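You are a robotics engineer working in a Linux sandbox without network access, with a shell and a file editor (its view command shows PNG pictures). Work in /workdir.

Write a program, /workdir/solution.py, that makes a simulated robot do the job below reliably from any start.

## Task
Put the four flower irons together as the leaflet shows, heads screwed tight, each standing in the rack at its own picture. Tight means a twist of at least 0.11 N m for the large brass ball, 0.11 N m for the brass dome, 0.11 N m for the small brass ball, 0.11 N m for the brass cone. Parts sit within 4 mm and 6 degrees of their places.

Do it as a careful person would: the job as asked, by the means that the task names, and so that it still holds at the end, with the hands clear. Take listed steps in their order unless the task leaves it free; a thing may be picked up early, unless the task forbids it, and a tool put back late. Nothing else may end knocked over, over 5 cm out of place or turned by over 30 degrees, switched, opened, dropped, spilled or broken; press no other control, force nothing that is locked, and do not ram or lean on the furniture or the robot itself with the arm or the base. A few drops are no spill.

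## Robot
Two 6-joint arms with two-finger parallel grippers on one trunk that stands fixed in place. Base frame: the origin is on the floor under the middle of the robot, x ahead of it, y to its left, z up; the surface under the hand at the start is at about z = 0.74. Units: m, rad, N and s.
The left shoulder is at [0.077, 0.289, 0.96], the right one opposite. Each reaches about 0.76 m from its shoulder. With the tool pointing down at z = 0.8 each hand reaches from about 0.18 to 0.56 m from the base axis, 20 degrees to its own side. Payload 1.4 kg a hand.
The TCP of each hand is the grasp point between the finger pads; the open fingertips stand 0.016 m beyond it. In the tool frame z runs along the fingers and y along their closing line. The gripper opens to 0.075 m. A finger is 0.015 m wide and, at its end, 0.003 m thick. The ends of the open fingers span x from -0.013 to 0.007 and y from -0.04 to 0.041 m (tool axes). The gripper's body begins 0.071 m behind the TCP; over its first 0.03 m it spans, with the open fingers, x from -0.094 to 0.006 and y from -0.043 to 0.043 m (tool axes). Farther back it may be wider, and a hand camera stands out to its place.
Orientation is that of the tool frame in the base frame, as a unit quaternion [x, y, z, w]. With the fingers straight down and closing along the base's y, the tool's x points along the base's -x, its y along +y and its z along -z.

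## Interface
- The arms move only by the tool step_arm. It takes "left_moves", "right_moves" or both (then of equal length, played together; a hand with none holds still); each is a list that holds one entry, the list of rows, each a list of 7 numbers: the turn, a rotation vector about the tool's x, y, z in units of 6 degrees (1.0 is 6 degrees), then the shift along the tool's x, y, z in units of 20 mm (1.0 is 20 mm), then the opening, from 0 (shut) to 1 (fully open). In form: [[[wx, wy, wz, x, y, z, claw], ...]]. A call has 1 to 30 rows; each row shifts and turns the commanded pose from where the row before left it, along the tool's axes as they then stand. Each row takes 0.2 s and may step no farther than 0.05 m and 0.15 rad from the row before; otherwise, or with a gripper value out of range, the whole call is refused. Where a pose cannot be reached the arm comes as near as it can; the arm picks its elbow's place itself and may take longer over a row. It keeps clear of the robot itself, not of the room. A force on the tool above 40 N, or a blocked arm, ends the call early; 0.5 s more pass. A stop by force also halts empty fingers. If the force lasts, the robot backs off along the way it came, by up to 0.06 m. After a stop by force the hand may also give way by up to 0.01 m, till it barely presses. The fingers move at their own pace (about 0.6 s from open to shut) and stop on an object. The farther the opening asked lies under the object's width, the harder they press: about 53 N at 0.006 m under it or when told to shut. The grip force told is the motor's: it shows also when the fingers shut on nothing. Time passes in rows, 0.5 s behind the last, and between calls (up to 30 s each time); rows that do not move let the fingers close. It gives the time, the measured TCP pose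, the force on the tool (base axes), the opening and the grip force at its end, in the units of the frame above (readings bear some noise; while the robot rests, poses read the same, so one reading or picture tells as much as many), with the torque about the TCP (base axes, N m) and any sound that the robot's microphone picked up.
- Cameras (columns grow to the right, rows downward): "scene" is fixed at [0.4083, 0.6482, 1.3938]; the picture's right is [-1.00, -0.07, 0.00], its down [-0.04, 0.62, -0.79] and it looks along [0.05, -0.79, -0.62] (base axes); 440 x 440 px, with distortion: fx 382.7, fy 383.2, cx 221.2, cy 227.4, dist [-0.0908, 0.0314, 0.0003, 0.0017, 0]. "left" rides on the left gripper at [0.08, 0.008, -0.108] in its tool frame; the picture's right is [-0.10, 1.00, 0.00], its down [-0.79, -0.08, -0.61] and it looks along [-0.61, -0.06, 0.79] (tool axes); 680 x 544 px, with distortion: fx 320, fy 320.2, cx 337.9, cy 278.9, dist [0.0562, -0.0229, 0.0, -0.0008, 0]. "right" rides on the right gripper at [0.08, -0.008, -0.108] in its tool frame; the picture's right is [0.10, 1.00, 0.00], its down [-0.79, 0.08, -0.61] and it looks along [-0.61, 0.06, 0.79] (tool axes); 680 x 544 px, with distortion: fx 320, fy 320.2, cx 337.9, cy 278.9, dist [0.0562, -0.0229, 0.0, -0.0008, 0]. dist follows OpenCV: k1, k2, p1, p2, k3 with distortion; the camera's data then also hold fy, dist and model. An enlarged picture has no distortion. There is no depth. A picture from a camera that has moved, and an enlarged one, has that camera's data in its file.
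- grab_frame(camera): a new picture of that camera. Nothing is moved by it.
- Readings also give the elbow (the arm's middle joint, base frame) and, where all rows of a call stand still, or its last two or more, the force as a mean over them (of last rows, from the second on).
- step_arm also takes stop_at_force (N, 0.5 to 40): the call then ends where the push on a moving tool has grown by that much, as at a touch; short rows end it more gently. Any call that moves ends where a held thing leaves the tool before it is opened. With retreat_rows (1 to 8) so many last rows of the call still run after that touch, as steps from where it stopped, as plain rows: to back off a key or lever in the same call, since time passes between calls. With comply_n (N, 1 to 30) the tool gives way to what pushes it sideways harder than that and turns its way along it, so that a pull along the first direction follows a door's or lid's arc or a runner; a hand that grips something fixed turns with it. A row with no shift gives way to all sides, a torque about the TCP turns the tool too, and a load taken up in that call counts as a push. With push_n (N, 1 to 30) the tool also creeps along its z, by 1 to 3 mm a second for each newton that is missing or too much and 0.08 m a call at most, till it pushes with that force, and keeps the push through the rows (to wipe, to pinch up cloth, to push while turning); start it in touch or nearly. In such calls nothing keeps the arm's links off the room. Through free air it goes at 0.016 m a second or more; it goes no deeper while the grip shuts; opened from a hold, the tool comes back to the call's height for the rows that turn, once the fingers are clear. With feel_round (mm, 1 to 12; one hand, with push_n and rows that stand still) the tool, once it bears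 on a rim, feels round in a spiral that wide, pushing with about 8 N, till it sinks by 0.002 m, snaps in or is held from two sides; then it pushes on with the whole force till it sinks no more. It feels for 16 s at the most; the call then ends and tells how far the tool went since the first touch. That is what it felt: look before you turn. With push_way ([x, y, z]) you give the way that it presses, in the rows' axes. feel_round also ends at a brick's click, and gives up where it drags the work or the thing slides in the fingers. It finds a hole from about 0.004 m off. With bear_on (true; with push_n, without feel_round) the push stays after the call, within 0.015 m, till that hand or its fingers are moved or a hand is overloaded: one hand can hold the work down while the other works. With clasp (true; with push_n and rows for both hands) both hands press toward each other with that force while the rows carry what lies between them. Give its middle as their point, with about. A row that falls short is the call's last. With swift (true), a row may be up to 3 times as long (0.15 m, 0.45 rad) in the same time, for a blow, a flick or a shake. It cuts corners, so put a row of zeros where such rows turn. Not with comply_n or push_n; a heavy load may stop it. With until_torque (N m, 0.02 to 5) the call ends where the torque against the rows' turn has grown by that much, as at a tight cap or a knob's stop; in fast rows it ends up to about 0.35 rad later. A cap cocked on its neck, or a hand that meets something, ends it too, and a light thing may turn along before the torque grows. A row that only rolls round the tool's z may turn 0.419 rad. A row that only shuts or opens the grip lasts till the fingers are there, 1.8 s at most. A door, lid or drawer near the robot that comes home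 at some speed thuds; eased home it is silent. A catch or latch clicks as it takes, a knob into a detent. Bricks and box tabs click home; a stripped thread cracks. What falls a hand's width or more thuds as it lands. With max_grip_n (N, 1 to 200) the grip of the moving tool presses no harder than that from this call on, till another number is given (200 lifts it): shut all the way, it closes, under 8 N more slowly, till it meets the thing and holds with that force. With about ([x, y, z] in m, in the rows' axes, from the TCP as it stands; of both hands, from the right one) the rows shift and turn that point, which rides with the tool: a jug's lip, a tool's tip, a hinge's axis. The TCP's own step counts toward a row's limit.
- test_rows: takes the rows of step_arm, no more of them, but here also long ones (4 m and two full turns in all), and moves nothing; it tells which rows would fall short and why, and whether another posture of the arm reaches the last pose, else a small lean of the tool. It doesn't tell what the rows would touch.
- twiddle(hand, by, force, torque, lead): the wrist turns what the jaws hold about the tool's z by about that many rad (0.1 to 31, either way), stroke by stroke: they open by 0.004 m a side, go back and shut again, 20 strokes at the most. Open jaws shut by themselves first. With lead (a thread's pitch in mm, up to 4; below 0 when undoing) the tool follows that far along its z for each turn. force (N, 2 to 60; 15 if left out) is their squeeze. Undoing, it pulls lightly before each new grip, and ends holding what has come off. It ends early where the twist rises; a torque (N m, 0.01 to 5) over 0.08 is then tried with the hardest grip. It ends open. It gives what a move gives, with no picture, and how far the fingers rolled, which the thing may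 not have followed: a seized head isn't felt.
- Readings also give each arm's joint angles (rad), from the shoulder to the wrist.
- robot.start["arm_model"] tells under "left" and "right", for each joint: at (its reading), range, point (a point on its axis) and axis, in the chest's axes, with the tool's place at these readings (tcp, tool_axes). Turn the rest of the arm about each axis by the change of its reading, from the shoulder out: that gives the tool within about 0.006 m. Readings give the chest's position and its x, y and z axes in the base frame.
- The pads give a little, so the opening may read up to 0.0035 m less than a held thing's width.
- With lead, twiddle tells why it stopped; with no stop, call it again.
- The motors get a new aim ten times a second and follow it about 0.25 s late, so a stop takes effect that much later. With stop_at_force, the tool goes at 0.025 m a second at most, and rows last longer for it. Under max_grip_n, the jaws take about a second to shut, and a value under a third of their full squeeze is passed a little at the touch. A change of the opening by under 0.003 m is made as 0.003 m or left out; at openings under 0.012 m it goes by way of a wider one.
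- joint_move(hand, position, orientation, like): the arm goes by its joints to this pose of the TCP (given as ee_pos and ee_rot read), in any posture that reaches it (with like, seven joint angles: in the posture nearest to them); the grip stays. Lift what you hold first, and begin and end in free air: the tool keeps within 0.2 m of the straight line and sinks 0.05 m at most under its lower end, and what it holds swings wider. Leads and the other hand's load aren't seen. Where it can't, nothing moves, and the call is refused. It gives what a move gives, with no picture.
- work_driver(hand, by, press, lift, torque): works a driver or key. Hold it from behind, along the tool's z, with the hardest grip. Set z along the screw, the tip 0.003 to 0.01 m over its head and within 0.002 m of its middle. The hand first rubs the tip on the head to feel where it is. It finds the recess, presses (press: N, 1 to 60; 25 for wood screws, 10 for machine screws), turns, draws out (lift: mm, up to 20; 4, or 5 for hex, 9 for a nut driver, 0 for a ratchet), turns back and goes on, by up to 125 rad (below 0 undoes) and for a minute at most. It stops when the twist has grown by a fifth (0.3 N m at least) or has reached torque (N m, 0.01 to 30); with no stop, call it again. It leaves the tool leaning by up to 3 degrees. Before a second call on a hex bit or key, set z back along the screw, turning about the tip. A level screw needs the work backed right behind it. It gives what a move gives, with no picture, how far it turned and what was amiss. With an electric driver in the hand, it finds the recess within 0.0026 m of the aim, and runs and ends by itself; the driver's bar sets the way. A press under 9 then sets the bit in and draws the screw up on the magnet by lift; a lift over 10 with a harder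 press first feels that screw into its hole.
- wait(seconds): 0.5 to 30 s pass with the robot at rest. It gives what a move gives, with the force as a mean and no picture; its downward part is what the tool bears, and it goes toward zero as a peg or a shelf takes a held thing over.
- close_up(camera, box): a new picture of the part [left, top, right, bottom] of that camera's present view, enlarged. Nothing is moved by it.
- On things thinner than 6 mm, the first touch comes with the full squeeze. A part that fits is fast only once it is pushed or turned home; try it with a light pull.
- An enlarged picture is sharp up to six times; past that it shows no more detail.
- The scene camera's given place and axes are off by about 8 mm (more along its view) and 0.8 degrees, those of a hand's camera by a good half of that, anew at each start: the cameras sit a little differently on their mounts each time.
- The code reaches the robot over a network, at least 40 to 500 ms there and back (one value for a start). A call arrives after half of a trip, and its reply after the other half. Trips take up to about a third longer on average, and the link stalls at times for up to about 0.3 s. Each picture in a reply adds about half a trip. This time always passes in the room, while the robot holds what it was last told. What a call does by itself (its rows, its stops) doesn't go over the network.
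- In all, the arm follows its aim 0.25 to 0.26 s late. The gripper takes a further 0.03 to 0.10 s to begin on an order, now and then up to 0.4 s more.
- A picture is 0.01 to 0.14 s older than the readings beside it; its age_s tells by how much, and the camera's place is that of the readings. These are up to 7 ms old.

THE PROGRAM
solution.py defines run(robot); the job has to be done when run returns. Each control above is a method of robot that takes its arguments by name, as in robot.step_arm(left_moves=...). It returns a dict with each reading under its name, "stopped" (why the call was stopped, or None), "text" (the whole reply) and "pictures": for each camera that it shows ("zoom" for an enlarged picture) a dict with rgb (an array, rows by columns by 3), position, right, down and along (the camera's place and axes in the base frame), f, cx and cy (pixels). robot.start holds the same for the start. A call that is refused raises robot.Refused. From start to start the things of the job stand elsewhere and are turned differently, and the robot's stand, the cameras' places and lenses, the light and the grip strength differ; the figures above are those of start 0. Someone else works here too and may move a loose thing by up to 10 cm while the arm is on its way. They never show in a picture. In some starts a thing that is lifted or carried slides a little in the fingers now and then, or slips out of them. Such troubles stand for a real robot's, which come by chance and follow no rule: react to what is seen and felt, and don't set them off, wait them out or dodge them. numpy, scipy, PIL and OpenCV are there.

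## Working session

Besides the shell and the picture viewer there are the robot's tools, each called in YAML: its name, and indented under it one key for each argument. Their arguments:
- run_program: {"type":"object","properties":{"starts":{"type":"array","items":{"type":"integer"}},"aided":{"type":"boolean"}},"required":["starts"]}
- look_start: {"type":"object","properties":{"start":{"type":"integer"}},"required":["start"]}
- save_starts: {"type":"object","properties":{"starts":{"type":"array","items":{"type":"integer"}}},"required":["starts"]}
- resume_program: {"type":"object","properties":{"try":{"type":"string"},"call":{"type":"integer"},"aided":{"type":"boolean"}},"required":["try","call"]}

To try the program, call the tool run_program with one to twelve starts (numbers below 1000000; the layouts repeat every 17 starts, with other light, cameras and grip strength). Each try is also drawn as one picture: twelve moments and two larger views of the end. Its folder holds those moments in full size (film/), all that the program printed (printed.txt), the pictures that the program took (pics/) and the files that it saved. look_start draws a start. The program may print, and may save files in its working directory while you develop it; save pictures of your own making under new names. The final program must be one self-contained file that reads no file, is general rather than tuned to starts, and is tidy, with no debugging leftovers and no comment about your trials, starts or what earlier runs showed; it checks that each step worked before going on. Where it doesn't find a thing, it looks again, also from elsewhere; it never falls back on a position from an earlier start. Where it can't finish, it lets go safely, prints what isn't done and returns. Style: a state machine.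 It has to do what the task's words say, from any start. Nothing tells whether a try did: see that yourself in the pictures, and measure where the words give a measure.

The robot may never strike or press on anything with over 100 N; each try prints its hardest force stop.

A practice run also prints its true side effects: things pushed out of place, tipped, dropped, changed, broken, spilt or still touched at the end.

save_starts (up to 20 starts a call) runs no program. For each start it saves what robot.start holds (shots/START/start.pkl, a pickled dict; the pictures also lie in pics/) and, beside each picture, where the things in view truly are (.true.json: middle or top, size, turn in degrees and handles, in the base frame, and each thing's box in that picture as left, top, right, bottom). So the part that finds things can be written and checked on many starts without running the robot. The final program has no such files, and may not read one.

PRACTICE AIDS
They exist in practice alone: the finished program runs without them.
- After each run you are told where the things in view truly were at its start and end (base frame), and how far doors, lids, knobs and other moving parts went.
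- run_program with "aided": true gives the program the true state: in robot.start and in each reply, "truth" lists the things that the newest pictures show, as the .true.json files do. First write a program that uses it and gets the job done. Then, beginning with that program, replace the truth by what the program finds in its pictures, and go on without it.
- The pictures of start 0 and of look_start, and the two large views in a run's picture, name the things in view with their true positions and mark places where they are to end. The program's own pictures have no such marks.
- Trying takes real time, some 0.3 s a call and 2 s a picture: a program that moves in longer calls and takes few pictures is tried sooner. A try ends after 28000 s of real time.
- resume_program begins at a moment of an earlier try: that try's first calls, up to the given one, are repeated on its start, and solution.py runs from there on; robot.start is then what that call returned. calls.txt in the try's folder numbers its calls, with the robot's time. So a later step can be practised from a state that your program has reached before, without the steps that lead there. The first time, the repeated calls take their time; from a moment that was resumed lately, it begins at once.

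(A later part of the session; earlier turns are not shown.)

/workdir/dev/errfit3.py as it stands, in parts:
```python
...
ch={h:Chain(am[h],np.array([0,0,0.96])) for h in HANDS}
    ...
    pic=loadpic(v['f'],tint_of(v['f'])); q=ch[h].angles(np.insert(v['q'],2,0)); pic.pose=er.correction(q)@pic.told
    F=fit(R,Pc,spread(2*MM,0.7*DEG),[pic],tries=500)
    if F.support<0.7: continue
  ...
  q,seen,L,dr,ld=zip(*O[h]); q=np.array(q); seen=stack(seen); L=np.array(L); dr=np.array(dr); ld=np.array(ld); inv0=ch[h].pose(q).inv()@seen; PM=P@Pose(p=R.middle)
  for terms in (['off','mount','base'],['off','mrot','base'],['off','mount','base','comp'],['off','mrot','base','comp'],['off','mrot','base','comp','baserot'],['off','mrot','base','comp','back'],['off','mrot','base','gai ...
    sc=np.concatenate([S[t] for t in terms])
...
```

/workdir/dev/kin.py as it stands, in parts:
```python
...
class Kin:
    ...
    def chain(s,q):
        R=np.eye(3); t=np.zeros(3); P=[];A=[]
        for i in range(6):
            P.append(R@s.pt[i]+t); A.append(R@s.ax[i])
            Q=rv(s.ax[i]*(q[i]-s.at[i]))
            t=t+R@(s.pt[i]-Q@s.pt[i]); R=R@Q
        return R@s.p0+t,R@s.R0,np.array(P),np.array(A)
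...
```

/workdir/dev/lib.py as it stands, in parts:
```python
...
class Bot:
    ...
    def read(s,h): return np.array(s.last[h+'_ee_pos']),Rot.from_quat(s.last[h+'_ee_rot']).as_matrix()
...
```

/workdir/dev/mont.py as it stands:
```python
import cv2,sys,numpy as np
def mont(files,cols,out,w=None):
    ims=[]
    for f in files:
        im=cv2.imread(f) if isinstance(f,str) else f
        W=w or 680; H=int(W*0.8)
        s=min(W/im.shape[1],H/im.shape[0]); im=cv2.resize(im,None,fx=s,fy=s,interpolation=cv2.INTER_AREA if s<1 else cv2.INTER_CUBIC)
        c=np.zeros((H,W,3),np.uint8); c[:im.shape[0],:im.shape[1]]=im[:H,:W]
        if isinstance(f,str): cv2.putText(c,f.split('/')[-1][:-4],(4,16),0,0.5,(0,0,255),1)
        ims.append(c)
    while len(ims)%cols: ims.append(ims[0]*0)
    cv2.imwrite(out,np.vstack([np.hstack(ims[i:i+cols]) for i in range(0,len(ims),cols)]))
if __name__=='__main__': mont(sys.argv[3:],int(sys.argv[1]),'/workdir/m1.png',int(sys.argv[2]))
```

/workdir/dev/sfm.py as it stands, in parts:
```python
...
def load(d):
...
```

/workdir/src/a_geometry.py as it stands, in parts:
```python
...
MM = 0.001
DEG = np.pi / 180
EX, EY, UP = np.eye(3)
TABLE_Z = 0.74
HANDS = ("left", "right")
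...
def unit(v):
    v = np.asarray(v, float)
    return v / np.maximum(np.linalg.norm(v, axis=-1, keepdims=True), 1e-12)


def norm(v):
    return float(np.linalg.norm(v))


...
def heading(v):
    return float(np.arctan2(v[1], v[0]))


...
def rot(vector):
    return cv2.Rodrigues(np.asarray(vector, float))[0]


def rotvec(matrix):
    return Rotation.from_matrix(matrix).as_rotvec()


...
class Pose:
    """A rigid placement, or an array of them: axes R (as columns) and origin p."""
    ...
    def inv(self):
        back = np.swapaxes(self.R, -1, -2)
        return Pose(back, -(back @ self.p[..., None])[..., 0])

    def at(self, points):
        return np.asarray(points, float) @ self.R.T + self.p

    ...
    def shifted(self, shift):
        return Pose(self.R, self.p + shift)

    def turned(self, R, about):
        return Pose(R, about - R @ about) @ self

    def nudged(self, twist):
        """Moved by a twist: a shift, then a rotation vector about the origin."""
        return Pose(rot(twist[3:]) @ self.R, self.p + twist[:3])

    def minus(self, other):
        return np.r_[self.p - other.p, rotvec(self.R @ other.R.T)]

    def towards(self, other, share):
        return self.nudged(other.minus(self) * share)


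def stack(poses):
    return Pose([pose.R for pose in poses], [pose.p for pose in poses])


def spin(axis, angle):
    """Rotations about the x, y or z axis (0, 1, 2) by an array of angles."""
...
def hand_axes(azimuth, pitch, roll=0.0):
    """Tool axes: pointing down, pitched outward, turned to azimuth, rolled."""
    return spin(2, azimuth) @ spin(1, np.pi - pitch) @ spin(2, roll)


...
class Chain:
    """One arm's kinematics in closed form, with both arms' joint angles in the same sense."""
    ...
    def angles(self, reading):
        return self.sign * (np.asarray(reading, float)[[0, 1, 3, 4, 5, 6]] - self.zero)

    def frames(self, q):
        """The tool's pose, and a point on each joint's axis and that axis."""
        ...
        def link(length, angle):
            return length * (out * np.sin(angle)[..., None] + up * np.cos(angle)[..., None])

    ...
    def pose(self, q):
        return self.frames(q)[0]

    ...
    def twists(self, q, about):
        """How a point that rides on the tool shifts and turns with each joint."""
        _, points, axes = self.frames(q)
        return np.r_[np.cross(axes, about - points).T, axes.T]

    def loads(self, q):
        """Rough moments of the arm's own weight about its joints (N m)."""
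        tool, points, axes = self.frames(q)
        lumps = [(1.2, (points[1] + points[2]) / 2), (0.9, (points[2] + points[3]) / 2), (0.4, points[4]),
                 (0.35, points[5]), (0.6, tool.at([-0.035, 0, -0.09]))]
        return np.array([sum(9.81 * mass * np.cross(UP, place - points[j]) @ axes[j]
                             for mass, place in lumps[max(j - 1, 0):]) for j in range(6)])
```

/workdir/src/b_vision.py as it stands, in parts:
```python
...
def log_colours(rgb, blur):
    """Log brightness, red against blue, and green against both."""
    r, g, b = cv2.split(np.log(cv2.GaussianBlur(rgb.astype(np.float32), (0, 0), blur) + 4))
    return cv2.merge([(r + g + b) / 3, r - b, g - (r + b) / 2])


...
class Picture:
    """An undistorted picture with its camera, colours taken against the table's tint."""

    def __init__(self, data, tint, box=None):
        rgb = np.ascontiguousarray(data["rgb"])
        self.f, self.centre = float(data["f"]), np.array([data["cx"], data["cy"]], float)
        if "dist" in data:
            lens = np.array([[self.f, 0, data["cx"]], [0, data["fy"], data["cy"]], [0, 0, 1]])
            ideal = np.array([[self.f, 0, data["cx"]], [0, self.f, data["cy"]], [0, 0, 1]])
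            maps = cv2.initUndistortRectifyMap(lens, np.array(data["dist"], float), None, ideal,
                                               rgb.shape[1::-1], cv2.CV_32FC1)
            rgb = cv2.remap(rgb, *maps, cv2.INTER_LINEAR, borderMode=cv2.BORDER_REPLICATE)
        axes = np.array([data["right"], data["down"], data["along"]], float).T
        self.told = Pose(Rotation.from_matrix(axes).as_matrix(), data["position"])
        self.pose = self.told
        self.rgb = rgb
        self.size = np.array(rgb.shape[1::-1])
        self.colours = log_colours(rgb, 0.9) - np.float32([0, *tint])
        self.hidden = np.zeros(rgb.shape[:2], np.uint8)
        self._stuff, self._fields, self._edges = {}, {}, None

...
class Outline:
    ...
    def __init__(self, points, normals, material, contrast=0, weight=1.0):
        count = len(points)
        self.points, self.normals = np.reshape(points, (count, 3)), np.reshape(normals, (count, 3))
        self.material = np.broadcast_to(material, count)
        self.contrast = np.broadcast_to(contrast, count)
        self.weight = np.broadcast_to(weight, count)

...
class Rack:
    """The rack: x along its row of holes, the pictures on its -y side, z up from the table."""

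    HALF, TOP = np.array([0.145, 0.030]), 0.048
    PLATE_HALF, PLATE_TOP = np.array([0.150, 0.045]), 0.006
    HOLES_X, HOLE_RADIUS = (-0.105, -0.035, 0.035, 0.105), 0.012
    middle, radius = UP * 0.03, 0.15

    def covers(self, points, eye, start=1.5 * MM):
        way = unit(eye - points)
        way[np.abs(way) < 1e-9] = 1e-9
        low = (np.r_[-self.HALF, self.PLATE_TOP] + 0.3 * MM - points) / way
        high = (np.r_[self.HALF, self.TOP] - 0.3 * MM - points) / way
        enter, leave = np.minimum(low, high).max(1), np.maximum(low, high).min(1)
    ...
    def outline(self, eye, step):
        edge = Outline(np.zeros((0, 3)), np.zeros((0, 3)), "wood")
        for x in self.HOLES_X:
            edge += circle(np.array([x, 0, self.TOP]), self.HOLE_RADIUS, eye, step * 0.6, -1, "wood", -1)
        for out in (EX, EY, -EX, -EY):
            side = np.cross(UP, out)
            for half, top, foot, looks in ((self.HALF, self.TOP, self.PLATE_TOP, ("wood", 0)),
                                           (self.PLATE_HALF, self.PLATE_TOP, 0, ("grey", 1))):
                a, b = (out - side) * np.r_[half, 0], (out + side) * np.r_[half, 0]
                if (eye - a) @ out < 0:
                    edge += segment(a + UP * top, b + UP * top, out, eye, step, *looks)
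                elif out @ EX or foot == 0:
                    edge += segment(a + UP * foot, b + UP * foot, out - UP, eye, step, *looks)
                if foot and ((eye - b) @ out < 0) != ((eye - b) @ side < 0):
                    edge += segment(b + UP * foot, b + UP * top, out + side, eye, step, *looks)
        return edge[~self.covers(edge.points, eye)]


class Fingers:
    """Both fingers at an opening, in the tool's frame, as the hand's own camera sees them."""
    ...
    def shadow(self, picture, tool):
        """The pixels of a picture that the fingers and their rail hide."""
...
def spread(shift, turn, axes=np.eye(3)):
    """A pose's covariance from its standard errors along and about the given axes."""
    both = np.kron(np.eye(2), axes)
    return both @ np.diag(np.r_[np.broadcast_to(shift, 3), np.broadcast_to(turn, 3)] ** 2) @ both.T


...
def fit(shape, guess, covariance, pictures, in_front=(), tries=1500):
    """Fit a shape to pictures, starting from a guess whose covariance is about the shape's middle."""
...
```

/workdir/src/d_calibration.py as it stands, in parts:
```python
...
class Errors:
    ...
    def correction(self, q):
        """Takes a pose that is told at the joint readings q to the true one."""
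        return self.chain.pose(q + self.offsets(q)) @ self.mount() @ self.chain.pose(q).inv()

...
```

View /workdir/m1.png

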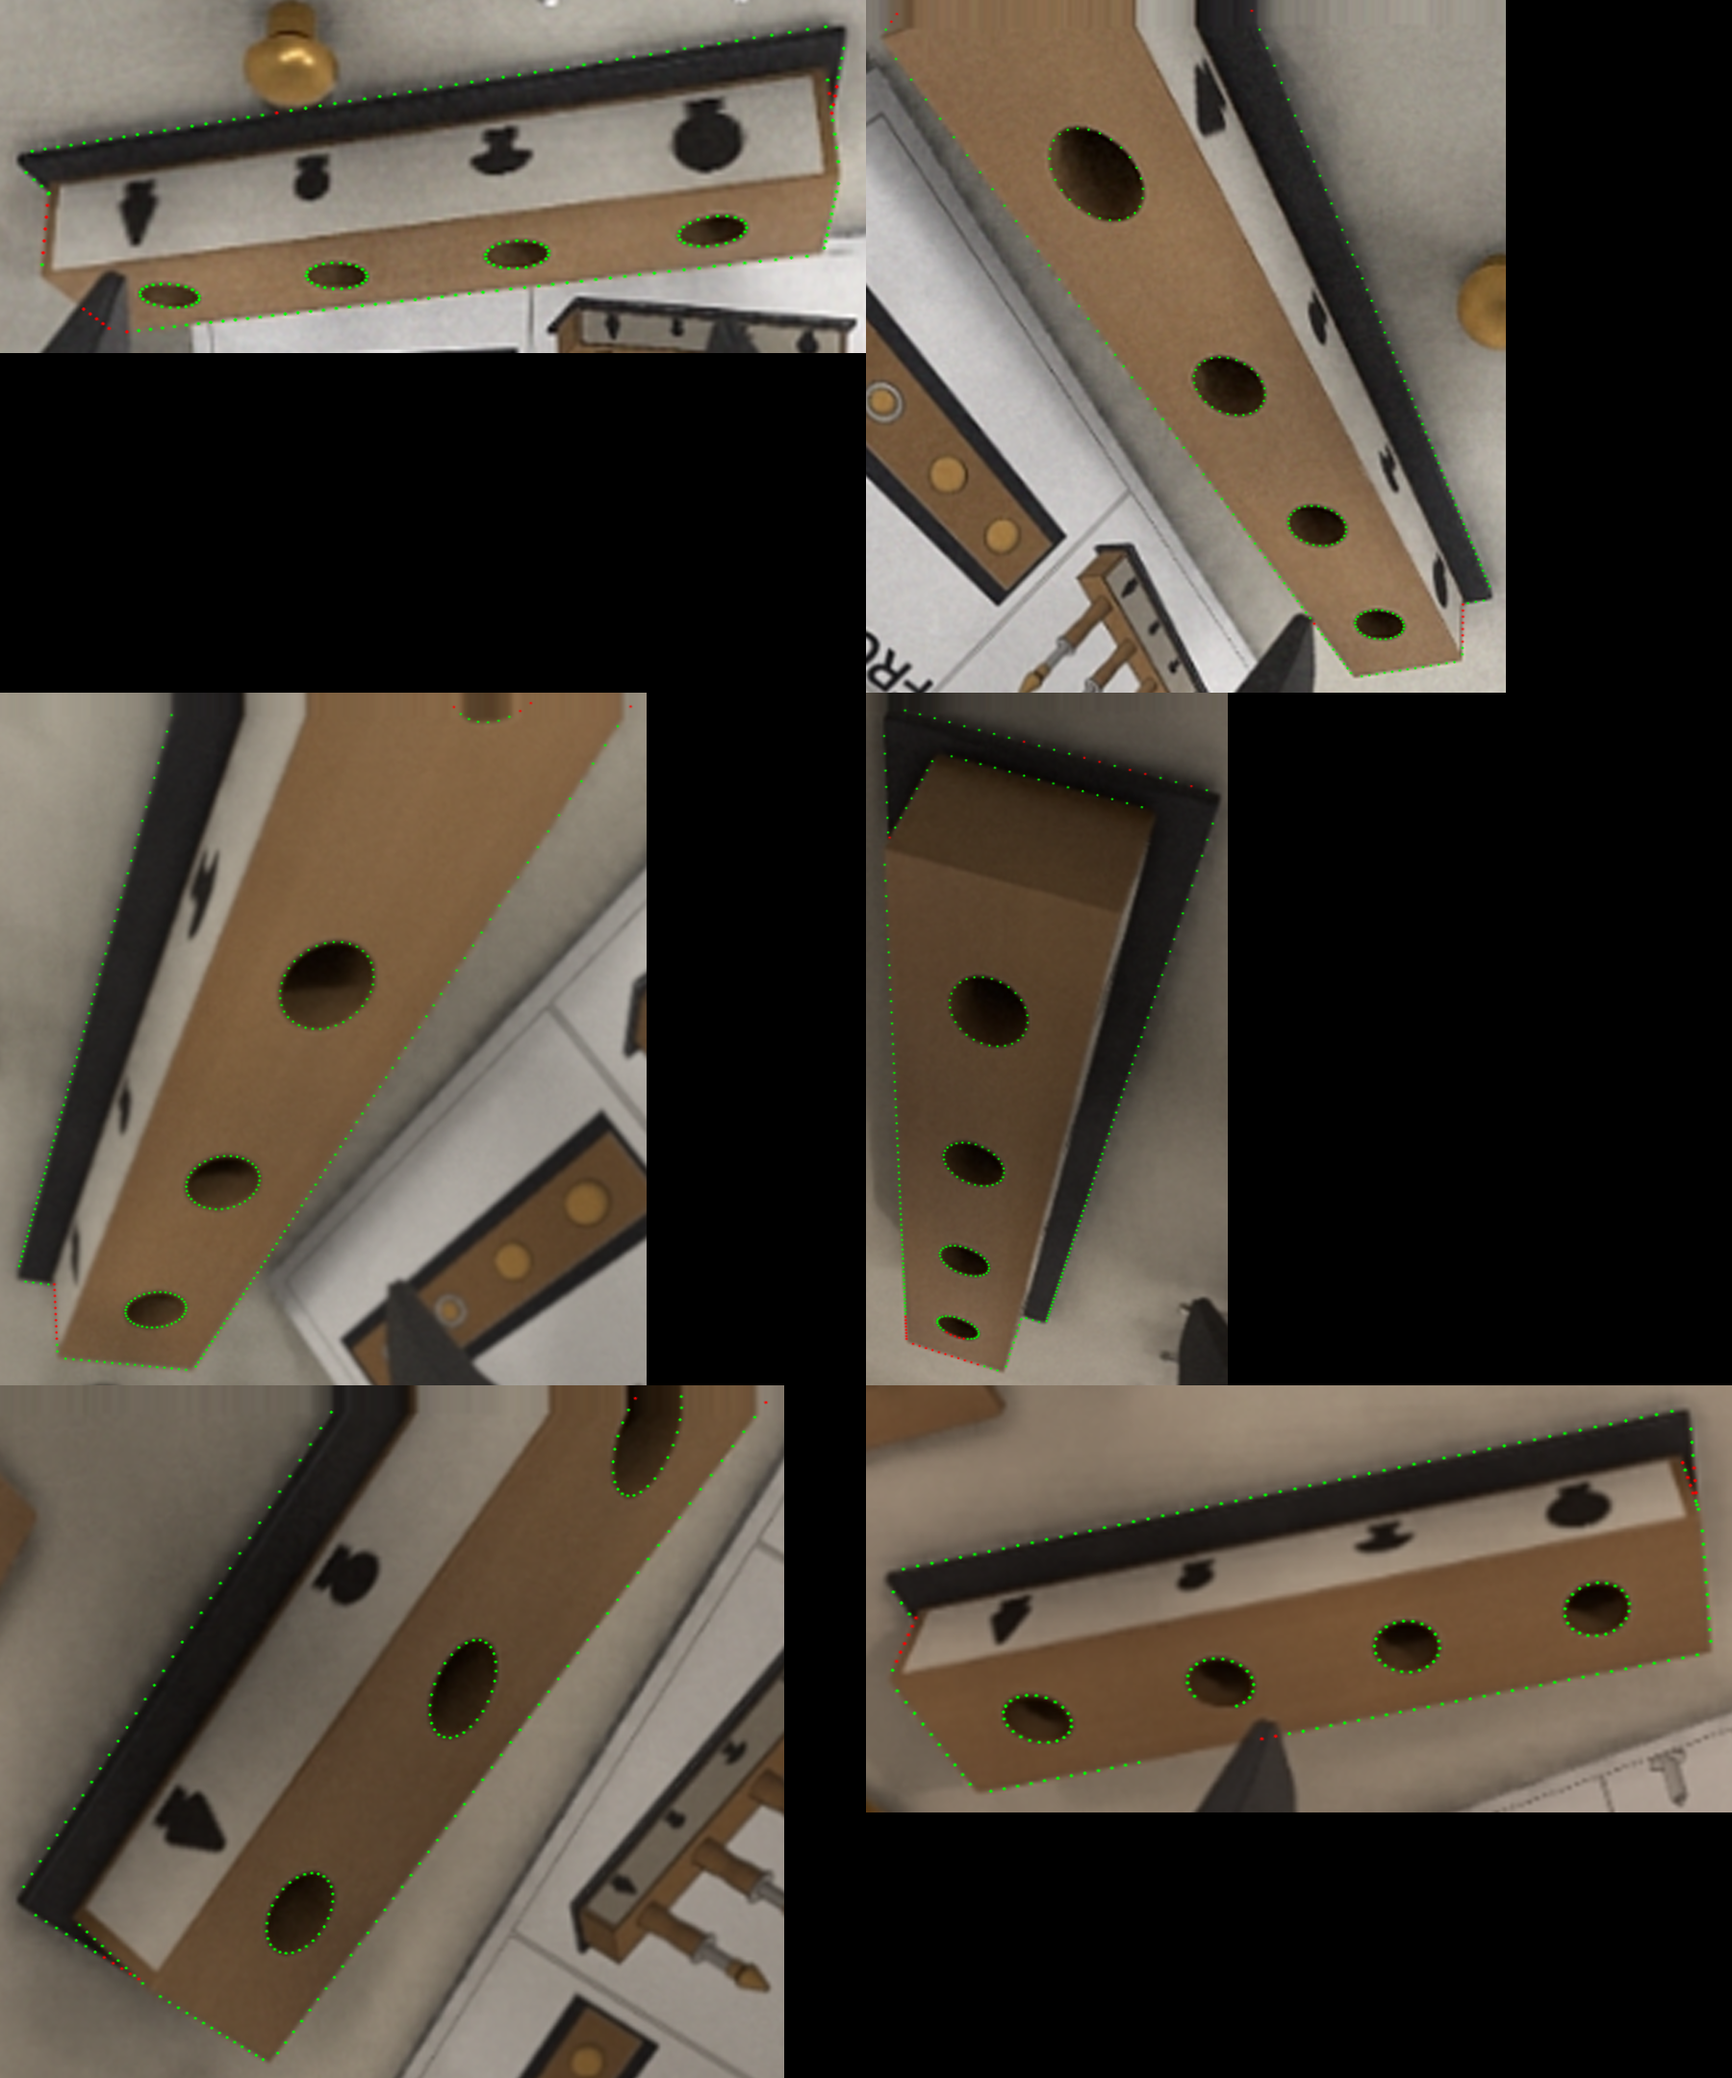

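```bash
cd /workdir && python3 - <<'EOF'
s=open('src/b_vision.py').read()
s=s.replace('''    HALF, TOP = np.array([0.145, 0.030]), 0.048
    PLATE_HALF, PLATE_TOP = np.array([0.150, 0.045]), 0.006
    HOLES_X, HOLE_RADIUS = (-0.105, -0.035, 0.035, 0.105), 0.012''','''    HALF, TOP = np.array([0.1448, 0.02985]), 0.048
    PLATE_HALF, PLATE_FOOT, PLATE_TOP = np.array([0.1495, 0.0446]), 0.0021, 0.0074
    HOLES_X, HOLE_RADIUS = (-0.105, -0.035, 0.035, 0.105), 0.01174''')
s=s.replace('(self.PLATE_HALF, self.PLATE_TOP, 0, ("grey", 1))','(self.PLATE_HALF, self.PLATE_TOP, self.PLATE_FOOT, ("grey", 1))')
s=s.replace('elif out @ EX or foot == 0:','elif out @ EX or top < self.TOP:').replace('if foot and ((eye - b)','if top == self.TOP and ((eye - b)')
s=s.replace('''        self.f, self.centre = float(data["f"]), np.array([data["cx"], data["cy"]], float)
''','''        self.f, self.centre = float(data["f"]), np.array([data["cx"], data["cy"]], float)
        self.hidden = np.zeros(rgb.shape[:2], np.uint8)
''').replace('''        self.hidden = np.zeros(rgb.shape[:2], np.uint8)
        self._stuff''','''        self._stuff''').replace('''borderMode=cv2.BORDER_REPLICATE)
        axes''','''borderMode=cv2.BORDER_REPLICATE)
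            self.hidden = cv2.dilate(cv2.remap(self.hidden, *maps, cv2.INTER_NEAREST, borderValue=1), np.ones((5, 5)))
        axes''')
s=s.replace("def __init__(self, data, tint, box=None):","def __init__(self, data, tint):")
open('src/b_vision.py','w').write(s)
s=open('dev/errfit3.py').read()
s=s.replace("    F=fit(R,Pc","    pic.hidden|=Fingers(0.085).shadow(pic,er.correction(q)@ch[h].pose(q))\n    F=fit(R,Pc")
s=s.replace("for terms in (['off','mount','base'],['off','mrot','base'],['off','mount','base','comp'],['off','mrot','base','comp'],['off','mrot','base','comp','baserot'],['off','mrot','base','comp','back'],['off','mrot','base','gain','comp','back']):","for terms in (['off','mount'],['off','mount','base'],['off','mrot','base'],['off','mount','base','comp'],['off','mount','base','baserot'],['off','mount','base','gain'],['off','mount','base','back']):")
open('dev/errfit3.py','w').write(s)
EOF
python3 dev/errfit3.py runs/006_start0 & python3 dev/errfit3.py runs/006_start5 > /tmp/o5; wait; cat /tmp/o5
```

```text
left finger mount [-7.05  6.15  2.86 -0.62  0.63 -0.61] 0.8586956521739131
right finger mount [ 0.41 -4.55 -3.86  0.31  0.5   0.82] 0.9226190476190477
left 36 cost 80 [0.84 1.3  0.92 0.12 0.12 0.15] off[-0.3 0.3 -0.1 -0.2 -1.1 1.1] mount[-0.8 -0.1 -2.7 0.3 -0.9 1.1]
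left 36 cost 65 [1.16 1.1  0.84 0.09 0.32 0.15] off[-0.2 0.6 0.4 -1. -1.1 1.1] mount[ 0.3 0.1 -0.5 0.3 -0.9 1.1] base[-0.4 -0.6 7.8]
left 36 cost 65 [1.1  1.1  0.83 0.09 0.31 0.15] off[-0.3 0.7 0.4 -1. -1.1 1.2] mrot[ 0.3 -0.9 1. ] base[-0.8 -0.1 8. ]
left 36 cost 59 [0.87 1.17 0.6  0.08 0.21 0.15] off[-0.3 -0.3 0.4 -0.7 -1.1 1.1] mount[ 0.3 -0. -1.1 0.3 -0.9 1.1] base[ 1.1 -1.1 4.3] comp[0. 0.1 0. 0.4 0. 0. ]
left 36 cost 55 [1.08 1.43 0.5  0.09 0.09 0.19] off[-0.4 1.  0.3 -0.8 -1.  1. ] mount[ 0.  0.1 -1.5 0.4 -0.8 1. ] base[-0.3 0.5 3.7] baserot[ 0. -0.7]
left 36 cost 57 [0.99 1.18 0.49 0.09 0.21 0.11] off[-0.3 -0.1 0.4 -0.3 -1.1 1.1] mount[ 0.2 -0.1 -0.6 0.3 -0.8 1.1] base[ 1.4 -0.8 3.1] gain[ 0.2 0.6 0.2 -0.1 0.1 0. ]
left 36 cost 58 [0.86 1.23 0.59 0.1  0.29 0.15] off[-0.2 0.7 0.2 -0.9 -1.  1.1] mount[ 0.3 0.1 -0.5 0.3 -0.9 1.1] base[-0.9 -0.7 7.6] back[-0.1 0.  0. -0. -0. -0. ]
right 35 cost 99 [0.86 1.78 1.03 0.1  0.35 0.14] off[-0.3 1.1 -0.9 2.  1.4 1.6] mount[-2.8 2.1 -0.7 -0.5 -0.5 1.2]
right 35 cost 51 [0.76 1.78 0.5  0.09 0.12 0.11] off[0.1 0.5 0.2 1.8 1.4 1.9] mount[-1.1 2.3 -2.3 -0.4 -0.6 1.3] base[7.4 0.3 1.1]
right 35 cost 57 [0.81 1.55 0.48 0.09 0.15 0.12] off[0.1 0.5 0.4 1.6 1.4 4.6] mrot[-0.5 -0.6 -1.4] base[7.2 0.4 4.3]
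right 35 cost 46 [0.69 1.59 0.44 0.08 0.14 0.1 ] off[ 0.1 -0.4 0.2 2.  1.4 1.9] mount[-0.9 2.3 -1.9 -0.4 -0.6 1.3] base[ 8.8 1.2 -0.8] comp[0. 0.1 0. 0.3 0.4 0. ]
right 35 cost 51 [0.75 1.67 0.52 0.1  0.15 0.12] off[0.1 0.5 0.2 1.8 1.4 1.9] mount[-1.1 2.2 -2.4 -0.5 -0.6 1.3] base[7.4 0.3 0.5] baserot[-0. -0.1]
right 35 cost 45 [0.64 1.46 0.24 0.08 0.11 0.14] off[0.1 0.3 0.1 2.1 1.4 1.9] mount[-0.9 2.4 -2.3 -0.4 -0.7 1.3] base[ 8.1 0.6 -0.2] gain[-0.2 0.2 -0. -0.2 -0.2 0. ]
right 35 cost 34 [0.35 0.72 0.43 0.09 0.11 0.1 ] off[ 0.1 0.7 -0.1 1.9 1.4 1.9] mount[-0.9 2.3 -2.2 -0.4 -0.6 1.3] base[ 6.9 -0.3 1.6] back[-0.1 -0.  0. -0. -0. -0. ]
left finger mount [ 5.59 -2.39 -3.83 -0.17  0.66 -0.37] 0.9337349397590361
right finger mount [-0.38 -2.12  1.34  0.36  0.91  0.31] 0.9261363636363636
left 35 cost 171 [1.52 1.43 1.12 0.29 0.3  0.18] off[ 0.2 1.8 -2.1 2.8 -1.2 1.5] mount[-4.6 0.2 0.8 -0.2 -0.5 1.5]
left 35 cost 78 [0.79 1.19 1.03 0.12 0.37 0.14] off[ 0.2 1.1 0.1 1.9 -1.2 1.5] mount[-1.6 0.2 -0.3 -0.2 -0.7 1.5] base[ 7.7 -5.  5.8]
left 35 cost 92 [0.83 1.09 1.13 0.21 0.3  0.14] off[ 0.2 1.  0.2 1.8 -1.2 1.6] mrot[-0.2 -0.8 1.3] base[ 8.6 -6.  6.8]
left 35 cost 69 [0.85 1.   0.88 0.09 0.35 0.14] off[ 0.2 0.2 -0.2 2.1 -1.2 1.5] mount[-1.6 0.1 -0. -0.2 -0.7 1.5] base[ 8.5 -5.1 2.7] comp[0. 0.1 0. 0.7 0. 0. ]
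left 35 cost 51 [0.74 1.03 0.47 0.14 0.16 0.15] off[ 0.  1.5 -0.1 2.1 -0.9 1.3] mount[-1.7 0.4 -1.3 0. -0.6 1.2] base[ 7.5 -3.5 0.9] baserot[ 0.3 -1. ]
left 35 cost 67 [0.65 0.92 0.73 0.12 0.33 0.11] off[ 0.2 0.3 -0.1 2.8 -1.2 1.5] mount[-1.7 0.1 -0.4 -0.2 -0.7 1.5] base[ 9.4 -5.4 -0.3] gain[ 0.1 0.5 -0.1 -0.5 0. -0. ]
left 35 cost 72 [0.61 1.   0.84 0.1  0.41 0.15] off[ 0.3 1.3 -0.2 2. -1.2 1.5] mount[-1.8 0.3 -0.4 -0.1 -0.7 1.5] base[ 6.6 -4.9 5.8] back[-0.1 -0. -0. -0. -0. -0.1]
right 33 cost 92 [0.81 0.94 1.32 0.16 0.48 0.08] off[ 1.3 0.3 0.2 -2.  1.8 -0.6] mount[ 1.2 0. -6.8 -0.4 -0.8 -0.6]
right 33 cost 41 [0.69 1.01 0.33 0.08 0.23 0.09] off[ 0.8 1. -0.7 -2.1 1.8 -0.9] mount[ 0. -0.4 -3.7 -0.5 -0.7 -0.9] base[-8.3 0.5 2.2]
right 33 cost 51 [0.7  1.1  0.44 0.09 0.2  0.09] off[ 0.8 0.9 -0.4 -2.4 1.8 -1.3] mrot[-0.4 -0.6 -0.5] base[-9.8 -0.2 5.8]
right 33 cost 37 [0.6  0.99 0.28 0.08 0.16 0.08] off[ 0.8 0.1 -0.7 -2.  1.8 -0.9] mount[ 0.1 -0.4 -3.4 -0.4 -0.7 -0.9] base[-7.2 1.3 0.1] comp[-0.  0.1 0.  0.3 0.2 0. ]
right 33 cost 38 [0.58 1.07 0.39 0.1  0.09 0.09] off[ 0.8 1.2 -0.7 -2.1 1.7 -0.9] mount[-0.1 -0.5 -4.2 -0.5 -0.7 -0.8] base[-8.3 0.1 0.6] baserot[-0. -0.4]
right 33 cost 37 [0.73 1.06 0.36 0.08 0.17 0.09] off[ 0.8 0.4 -0.5 -1.7 1.8 -0.9] mount[ 0. -0.4 -3.8 -0.4 -0.7 -0.9] base[-6.6 1.3 -1.2] gain[ 0.  0.3 -0.1 -0.2 -0. -0. ]
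right 33 cost 35 [0.5  0.66 0.29 0.07 0.2  0.09] off[ 0.8 1. -0.7 -2.2 1.8 -0.9] mount[ 0.2 -0.4 -3.3 -0.5 -0.7 -0.8] base[-8.3 0.2 2.7] back[-0.1 0. -0. -0. -0. -0. ]
```

```bash
cd /workdir && python3 - <<'EOF'
s=open('src/a_geometry.py').read()
old=s[s.index('    def loads(self, q):'):]
new='''    def loads(self, q):
        """Rough moments of the arm's own weight about its joints (N m)."""
        tool, points, axes = self.frames(q)
        middles = (points[..., 1:3, :] + points[..., 2:4, :]) / 2
        lumps = np.concatenate([middles, points[..., 4:, :], (tool @ Pose(p=[-0.035, 0, -0.09])).p[..., None, :]], -2)
        borne = np.triu(np.ones((6, 5)), -1) * [11.8, 8.8, 3.9, 3.4, 5.9]
        return (np.cross(UP, borne @ lumps - borne.sum(1)[:, None] * points) * axes).sum(-1)
'''
s=s.replace(old,new)
open('src/a_geometry.py','w').write(s)
EOF
cat > src/d_calibration.py <<'EOF'


# ---------------------------------------------------------------- calibration

class Errors:
    """How an arm truly lies against its readings."""

    JOINTS, SAG, PLAY, FLANGE, BASE = slice(0, 6), slice(6, 10), 10, slice(11, 17), slice(17, 22)
    PRIOR = np.r_[np.full(6, 1.6 * DEG), DEG * np.array([0.07, 0.1, 0.5, 0.5]), 0.05 * DEG,
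                  np.full(3, 1.8 * MM), np.full(3, 1.0 * DEG), np.full(3, 6 * MM), np.full(2, 0.5 * DEG)]
    USUAL = np.r_[np.zeros(6), DEG * np.array([0.08, 0, 0.4, 0.1]), 0.08 * DEG, np.zeros(11)]
    READING = 0.8e-3

    def __init__(self, chain):
        self.chain = chain
        self.values = self.USUAL.copy()

    def offsets(self, q, swing=0.0):
        """True joint angles less their readings; swing is the way that the first joint last went."""
        sag = np.r_[0, self.values[self.SAG], 0] * self.chain.loads(q)
        return self.values[self.JOINTS] + sag - np.eye(6)[0] * self.values[self.PLAY] * swing

    def flange(self):
        return Pose().nudged(self.values[self.FLANGE])

    def stand(self):
        shift, tilt = np.split(self.values[self.BASE], [3])
        return Pose().turned(rot(np.r_[tilt, 0]), self.chain.base).shifted(shift)

    def pose(self, q, swing=0.0):
        """The tool's true pose at these readings."""
        return self.stand() @ self.chain.pose(q + self.offsets(q, swing)) @ self.flange()

    def solve(self, pose):
        """The readings at which the tool has these true poses, and the room left to the limits."""
        q, _ = self.chain.solve(self.stand().inv() @ pose @ self.flange().inv())
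        readings = q - self.offsets(q)
        return readings, np.minimum(_, self.chain.solve(self.chain.pose(readings))[1])

    def slopes(self, q, swing, about):
        """How a point that rides on the tool shifts and turns with each value."""
        joints, tool = self.chain.twists(q + self.offsets(q, swing), about), self.pose(q, swing)

        def rigid(axes, origin):
            return np.block([[axes, np.cross(axes.T, about - origin).T], [np.zeros((3, 3)), axes]])

        return np.c_[joints, (joints * self.chain.loads(q))[:, 1:5], -swing * joints[:, 0],
                     rigid(tool.R, tool.p), rigid(np.eye(3), self.chain.base)[:, :5]]

    def jitter(self, q, about):
        """The covariance of such a point's pose that comes from the readings' coarseness."""
        joints = self.chain.twists(q, about)
        return joints @ joints.T * self.READING ** 2


class Calibration:
    """Finds both arms' errors and the rack's place from all the hand cameras' views of the rack."""

    SIZE = len(Errors.PRIOR)

    def __init__(self, errors):
        self.errors = errors
        self.racks, self.views = [], []
        self.covariance = np.diag(np.tile(Errors.PRIOR, 2) ** 2)

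    def rack(self, index=-1):
        x, y, z, yaw = self.racks[index]
        return Pose(spin(2, yaw), [x, y, z])

    def new_rack(self, pose):
        """Begin with the rack at another place; earlier views keep the place that they saw."""
        self.racks.append(np.r_[pose.p[:2], TABLE_Z, heading(pose.R[:, 0])])

    def add(self, picture, found):
        middle = found.pose @ Pose(p=Rack.middle)
        doubt = np.linalg.inv(found.information + np.eye(6)) + spread(0.3 * MM, 0.06 * DEG)
        doubt += self.errors[picture.hand].jitter(picture.joints, middle.p)
        self.views.append((picture.hand, picture.joints, picture.swing, picture.tool.inv() @ middle,
                           len(self.racks) - 1, np.linalg.inv(doubt)))
        self.solve()

    def slopes(self, hand, q, swing, about):
        slope = np.zeros((6, 2 * self.SIZE + 4 * len(self.racks)))
        first = HANDS.index(hand) * self.SIZE
        slope[:, first:first + self.SIZE] = self.errors[hand].slopes(q, swing, about)
        return slope

    def solve(self):
        size = 2 * self.SIZE
        for _ in range(3):
            weights = np.r_[np.tile(Errors.PRIOR, 2), np.tile([0.3, 0.3, 0.5 * MM, 1], len(self.racks))] ** -2.0
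            drift = np.concatenate([self.errors[hand].values - Errors.USUAL for hand in HANDS]
                                   + [[0, 0, rack[2] - TABLE_Z, 0] for rack in self.racks])
            normal, pull = np.diag(weights), -weights * drift
            for hand, q, swing, in_hand, index, information in self.views:
                seen = self.errors[hand].pose(q, swing) @ in_hand
                miss = seen.minus(self.rack(index) @ Pose(p=Rack.middle))
                slope = self.slopes(hand, q, swing, seen.p)
                slope[[0, 1, 2, 5], size + 4 * index + np.arange(4)] = -1
                if len(self.views) > 8:
                    information = information / (1 + miss @ information @ miss / 40)
                normal += slope.T @ information @ slope
                pull -= slope.T @ information @ miss
            self.covariance = np.linalg.inv(normal)
            step = self.covariance @ pull
            for hand, part in zip(HANDS, np.split(step[:size], 2)):
                self.errors[hand].values = self.errors[hand].values + part
            self.racks = list(self.racks + step[size:].reshape(-1, 4))

    def doubt(self, picture, about):
        """The covariance, against the rack, of a pose at this point as the picture shows it."""
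        slope = self.slopes(picture.hand, picture.joints, picture.swing, about)
        slope[[0, 1, 2, 5], np.arange(-4, 0)] = -1
        slope[:3, -1] = -np.cross(UP, about - self.rack().p)
        jitter = self.errors[picture.hand].jitter(picture.joints, about)
        return slope @ self.covariance @ slope.T + jitter + spread(0.5 * MM, 0.15 * DEG)
EOF
cat > src/e_arm.py <<'EOF'


# ---------------------------------------------------------------- the arms

class Link:
    """The robot's calls, and its newest readings."""

    def __init__(self, robot):
        self.robot, self.readings = robot, dict(robot.start)

    def call(self, name, **arguments):
        reply = getattr(self.robot, name)(**arguments)
        self.readings.update(reply)
        return reply


class Arm:
    """One arm: moves its tool to true poses, works its fingers and takes its pictures."""

    OPEN = 0.075
    BAND = np.array([2.0, 5.5, 3.0, 3.0, 3.0, 3.5]) * 1e-3

    def __init__(self, link, name):
        self.link, self.name = link, name
        self.chain = Chain(link.readings["arm_model"][name], np.array(link.readings["chest position"]))
        self.errors = Errors(self.chain)
        self.mount, self.tint = Pose(), np.zeros(2)
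        self.q, self.swing = self.chain.angles(self.reading("joint angles")), 0.0
        self.aim, self.slack, self.claw = self.q, np.zeros(6), 1.0
        self.update()

    def reading(self, what):
        return self.link.readings[f"{self.name}_{what}"]

    def update(self):
        q = self.chain.angles(self.reading("joint angles"))
        told = self.chain.pose(q).p
        q = q + np.linalg.pinv(self.chain.twists(q, told)[:3]) @ (self.reading("ee_pos") - told)
        self.swing = float(np.clip(self.swing + (q[0] - self.q[0]) / (0.1 * DEG), -1, 1))
        self.q = q

    @property
    def pose(self):
        return self.errors.pose(self.q, self.swing)

    @property
    def width(self):
        return self.reading("grip_width")

    def play(self, path, **options):
        """Take the command along a path of joint readings; tells why it was stopped, if it was."""
        path = np.r_[[self.aim], path]
        poses = self.chain.pose(path)
        steps = poses[:-1].inv() @ poses[1:]
        rows = np.c_[rotvec(steps.R) / (6 * DEG), steps.p / 0.02, np.full(len(path) - 1, self.claw)]
        for first in range(0, len(rows), 30):
            reply = self.link.call("step_arm", **{f"{self.name}_moves": [rows[first:first + 30].tolist()]}, **options)
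            self.update()
            if reply["stopped"]:
                self.aim, self.slack = self.q, np.zeros(6)
                return reply["stopped"]
        for change in np.diff(path, axis=0):
            self.slack = np.clip(self.slack + change, -self.BAND, self.BAND)
        self.aim = path[-1]
        return None

    def paced(self, path, pace, turn):
        """A dense path thinned to rows of at most this shift and turn, eased at both ends."""
        poses = self.chain.pose(path)
        steps = poses[:-1].inv() @ poses[1:]
        cost = np.maximum(np.linalg.norm(steps.p, axis=1) / pace, np.linalg.norm(rotvec(steps.R), axis=1) / turn)
        run = np.r_[0, np.cumsum(np.maximum(cost, np.abs(np.diff(path, axis=0)).max(1) / 0.2) + 1e-9)]
        count = int(np.ceil(run[-1]))
        lengths = np.r_[0.5, np.ones(count - 1), 0.5] if count > 3 else np.ones(count)
        marks = np.cumsum(lengths) / lengths.sum() * run[-1]
        return np.array([np.interp(marks, run, column) for column in path.T]).T

    def sweep(self, corners, pace=0.04, turn=0.13):
        """Move the joints in straight lines through these readings."""
        corners = np.r_[[self.aim], corners]
        path = np.concatenate([np.linspace(a, b, 40) for a, b in zip(corners, corners[1:])])
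        return self.play(self.paced(path, pace, turn))

    def glide(self, goal, pace=0.008, turn=0.08, **options):
        """Move the tool in a straight line to a true pose, allowing for the joints' friction."""
        start, shares = self.pose, np.linspace(0, 1, 12)
        path, _ = self.errors.solve(stack([start.towards(goal, share) for share in shares]))
        lag = self.BAND * np.tanh((path - path[0]) / self.BAND)
        offset = np.outer(np.maximum(1 - 3 * shares, 0), self.aim - path[0])
        return self.play(self.paced(path + lag + offset, pace, turn), **options)

    def nudge(self, twist, about=None, give=(1, 1, 1, 1, 1, 1), **options):
        """Shift and turn the tool a little from where it has got to, taking up the joints' slack."""
        joints = self.chain.twists(self.q, self.pose.p if about is None else about)
        weighted = joints / np.reshape(give, (6, 1))
        change = np.linalg.solve(weighted.T @ weighted + 1e-6 * np.eye(6), weighted.T @ (twist / np.array(give)))
        urge = np.clip(np.abs(change) / 1.5e-3, 0, 1) ** 2
        goal = self.aim + change + 0.7 * urge * (self.BAND * np.sign(change) - self.slack)
        return self.play(self.paced(np.linspace(self.aim, goal, 4), 0.003, 0.03), **options)

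    def settle(self, goal, within=0.8 * MM, tries=6):
        """Correct the tool till it is read at the goal; tells how far off it still is."""
        for _ in range(tries):
            miss = goal.minus(self.pose)
            if norm(miss[:3]) < within and norm(miss[3:]) < 0.8 * DEG:
                break
            self.nudge(miss)
        return norm(goal.p - self.pose.p)

    def grip(self, width, force=None):
        """Open or shut the fingers to a width, or on a thing with at most this force."""
        self.claw = float(np.clip(width / self.OPEN, 0, 1))
        self.play([self.aim], **({"max_grip_n": force} if force else {}))

    def develop(self, data):
        picture = Picture(data, self.tint)
        picture.hand, picture.joints, picture.swing, picture.tool = self.name, self.q, self.swing, self.pose
        picture.pose = picture.tool @ self.mount @ self.chain.pose(self.q).inv() @ picture.told
        picture.hidden |= Fingers(self.width).shadow(picture, picture.tool)
        return picture

    def look(self):
        data = self.link.call("grab_frame", camera=self.name)["pictures"][self.name]
        self.update()
        return self.develop(data)

    def camera(self, tool):
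        return tool @ self.lens

    def zoom(self, points, margin):
        """An enlarged picture that holds these points with a margin (m) round them."""
        local = self.camera(self.pose).local(points)
        uv = local[:, :2] / local[:, 2:] * self.focal + self.centre
        half = np.ptp(uv, axis=0) / 2 + margin * self.focal / local[:, 2].min()
        half = np.clip((half / self.centre).max(), 1 / 6, 0.95) * self.size / 2
        middle = np.clip((uv.min(0) + uv.max(0)) / 2, half, self.size - half)
        box = np.rint(np.r_[middle - half, middle + half]).tolist()
        data = self.link.call("close_up", camera=self.name, box=box)["pictures"]["zoom"]
        self.update()
        return self.develop(data)

    def find_fingers(self, data):
        """Learn the picture's tint, and where the camera sits, from the open fingers."""
        colours = log_colours(np.ascontiguousarray(data["rgb"]), 1)
        rows, cols = colours.shape[:2]
        body = colours[int(0.82 * rows):int(0.95 * rows), int(0.3 * cols):int(0.7 * cols), 1:]
        self.tint = np.median(body, (0, 1)) + [0.13, 0.035]
        picture = Picture(data, self.tint)
        picture.pose = self.chain.pose(self.q).inv() @ picture.told
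        found = fit(Fingers(self.width), Pose(), spread(4 * MM, 0.4 * DEG), [picture], tries=3000)
        self.mount = found.pose.inv()
        self.lens = self.mount @ picture.pose
        self.focal, self.centre, self.size = picture.f, picture.centre, picture.size
        return found.support
EOF
cat > dev/exp.py <<'EOF'
from src import *
import time,json,os
LOG=None
def say(*a):
    global LOG
    if LOG is None: LOG=open('log.txt','w')
    print(*a,file=LOG,flush=True)
class DevLink(Link):
    n=0; truth=None
    def call(s,name,**k):
        s.n+=1; r=super().call(name,**k)
        if r.get('truth'): s.truth=r['truth']
        if name not in('grab_frame','close_up'):
            extra=[l for l in r['text'].split('\n') if not l.startswith(('left_','right_','chest','time_s','left joints','right joints','truth'))]
            h=k.get('hand') or ('left' if 'left_moves' in k else 'right')
            if s.loud or extra: say('  #',s.n,name,h,'t',r['time_s'],r[h+'_ee_pos'],'F',r[h+'_force'],'T',r[h+'_torque'],'w',r[h+'_grip_width'],r[h+'_gripper_force'],extra)
        return r
    loud=False
def mm(x): return (np.asarray(x)*1e3).round(1)
def tw(x): return (np.asarray(x)*[1e3,1e3,1e3,57.3,57.3,57.3]).round(1)
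def axes(az,p,r=0): return hand_axes(az*DEG,p*DEG,r*DEG)
class Exp:
    def __init__(s,robot,state=None):
        if state:
            st=pickle.load(open(state,'rb')); s.__dict__.update(st); s.link.robot=robot; s.link.readings.update(robot.start); return
        s.link=DevLink(robot); s.link.truth=robot.start.get('truth'); s.arms={h:Arm(s.link,h) for h in HANDS}
        for h in HANDS: say(h,'fingers',s.arms[h].find_fingers(robot.start['pictures'][h]),tw(s.arms[h].mount.minus(Pose())))
        s.cal=Calibration({h:s.arms[h].errors for h in HANDS}); s.T0=list(s.link.truth)
    def save(s,name='state.pkl'):
        r=s.link.robot; s.link.robot=None; pics=s.link.readings.pop('pictures',None)
        pickle.dump(dict(s.__dict__),open(name,'wb')); s.link.robot=r; say('saved',name,'at call',s.link.n)
    def things(s,name,T=None): return [t for t in (T or s.link.truth) if t['name']==name]
    def show(s,*names):
        for t in s.link.truth:
            if any(n in t['name'] for n in names): say('    T',t['name'],t['centre'],t['yaw'],t['tilt'],{k:v for k,v in t.items() if k not in('name','centre','size','yaw','tilt','foot_top_z','box')})
    def go(s,h,pose,via=()):
        a=s.arms[h]; q,room=a.errors.solve(stack([*via,pose]))
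        if room.min()<0: say('UNREACHABLE',h,pose.p,room); return False
        a.sweep(q); return True
    def park(s,h):
        sg=1 if h=='left' else -1; s.go(h,Pose(axes(10*sg,0),[0.27,0.36*sg,0.99]))
    def calibrate(s,n=9):
        t=s.things('iron rack',s.T0)[0]; P=Pose(spin(2,t['yaw']*DEG),t['centre'][:2]+[0.74]); s.cal.new_rack(P); s.cal.solve(); rng=np.random.default_rng(1); s.park('left')
        for h in ('right','left'):
            a=s.arms[h]; k=0
            while k<n:
                X=P.at([rng.uniform(-.08,.08),0,0.04]); az=heading(X-a.chain.base)/DEG+rng.uniform(-45,45)
                R=axes(az,rng.uniform(-25,55),rng.uniform(-80,80)*(rng.random()<0.6))
                p=X-R@(np.array([0.08,0,-0.108])+np.array([-0.42,0,0.91])*rng.uniform(0.25,0.38)); T=Pose(R,p)
                if p[2]<0.87 or T.at([.08,0,-.108])[2]<0.87 or p[0]>0.58 or T.at([-0.09,0,-0.08])[0]>0.62 or T.at([.08,0,-.108])[0]<0.2: continue
                if a.errors.solve(T)[1]<0.08: continue
                s.go(h,T); pic=a.look(); k+=1
                cov=s.cal.doubt(pic,s.cal.rack().at(Rack.middle)) if len(s.cal.views) else spread(20*MM,3*DEG)
                if k<3: cov=spread(20*MM,3*DEG)
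                F=fit(Rack(),s.cal.rack(),cov,[pic],tries=4000 if k<4 else 1500)
                say(h,k,'sup %.2f seen %.2f'%(F.support,F.seen),tw(F.pose.minus(s.cal.rack())),'sd',tw(np.sqrt(np.diag(cov))))
                if F.support>0.7: s.cal.add(pic,F)
            s.park(h)
        say('rack',s.cal.racks,'truth',t['centre'],t['yaw'])
        for h in HANDS: say(h,(s.arms[h].errors.values/Errors.PRIOR).round(1))
def keep(pic,name,**k):
    pickle.dump(dict(rgb=pic.rgb,f=pic.f,centre=pic.centre,pose=pic.pose,tool=pic.tool,hidden=np.packbits(pic.hidden),tint=None,hand=pic.hand,**k),open(name+'.pk','wb'))
def unkeep(name):
    d=pickle.load(open(name,'rb')); R=d['pose'].R
    pic=Picture(dict(rgb=d['rgb'],f=d['f'],cx=d['centre'][0],cy=d['centre'][1],right=R[:,0],down=R[:,1],along=R[:,2],position=d['pose'].p),d['tnt'])
    pic.hidden=np.unpackbits(d['hidden'])[:pic.hidden.size].reshape(pic.hidden.shape); pic.tool=d['tool']; pic.d=d; return pic
EOF
cat > solution.py <<'EOF'
import sys; sys.path.insert(0,'/workdir/dev')
from exp import *
def run(robot):
    e=Exp(robot); e.calibrate(); e.save()
    rng=np.random.default_rng(2); n=0
    for h in HANDS:
        a=e.arms[h]; sg=1 if h=='left' else -1
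        e.go(h,Pose(axes(-15*sg,15),[0.42,0.27*sg,0.90]))
        for w in (0.0,0.02,0.045,0.075):
            a.grip(w); keep(a.look(),'fing_%s_%d'%(h,w*1000),width=a.width,tnt=a.tint,mount=a.mount)
            keep(a.zoom(a.pose.at([[0,w/2,0.0],[0,-w/2,0.0]]),0.03),'fingz_%s_%d'%(h,w*1000),width=a.width,tnt=a.tint,mount=a.mount)
        e.park(h)
    for name,size in (('heat guard',0.03),('large brass ball',0.035),('brass dome',0.03),('small brass ball',0.025),('brass cone',0.035),('iron handle',0.085)):
        t=min(e.things(name,e.T0),key=lambda t:np.hypot(t['centre'][0]-0.35,t['centre'][1]+0.1)); X=np.array(t['centre'])
        h='left' if X[1]>0.03 else 'right'; a=e.arms[h]; k=0
        for _ in range(20000):
            R=axes(heading(X-a.chain.base)/DEG+rng.uniform(-80,80),rng.uniform(-35,45),rng.uniform(-100,100)*(rng.random()<0.6))
            d=unit([rng.uniform(-0.45,0.1),rng.uniform(-.3,.3),0.9]); T=Pose(R,X-R@(np.array([0.08,0,-0.108])+d*rng.uniform(0.15,0.24)))
            pts=T.at([[0,.04,.016],[0,-.04,.016],[.09,0,-.12],[-.094,.06,-.055],[-.094,-.06,-.055]])
            if pts[:,2].min()<0.815 or pts[:,0].max()>0.62 or pts[:,0].min()<0.17 or a.errors.solve(T)[1]<0.08: continue
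            e.go(h,T,via=[P for P in (a.pose.shifted(UP*0.05),T.shifted(UP*0.05)) if a.errors.solve(P)[1]>0.02])
            keep(a.zoom(X[None],size),'part_%02d'%n,thing=t,tnt=a.tint); n+=1; k+=1
            if k==7: break
        e.go(h,a.pose.shifted(UP*0.05)); e.park(h)
EOF
```

```text
(no output)
```

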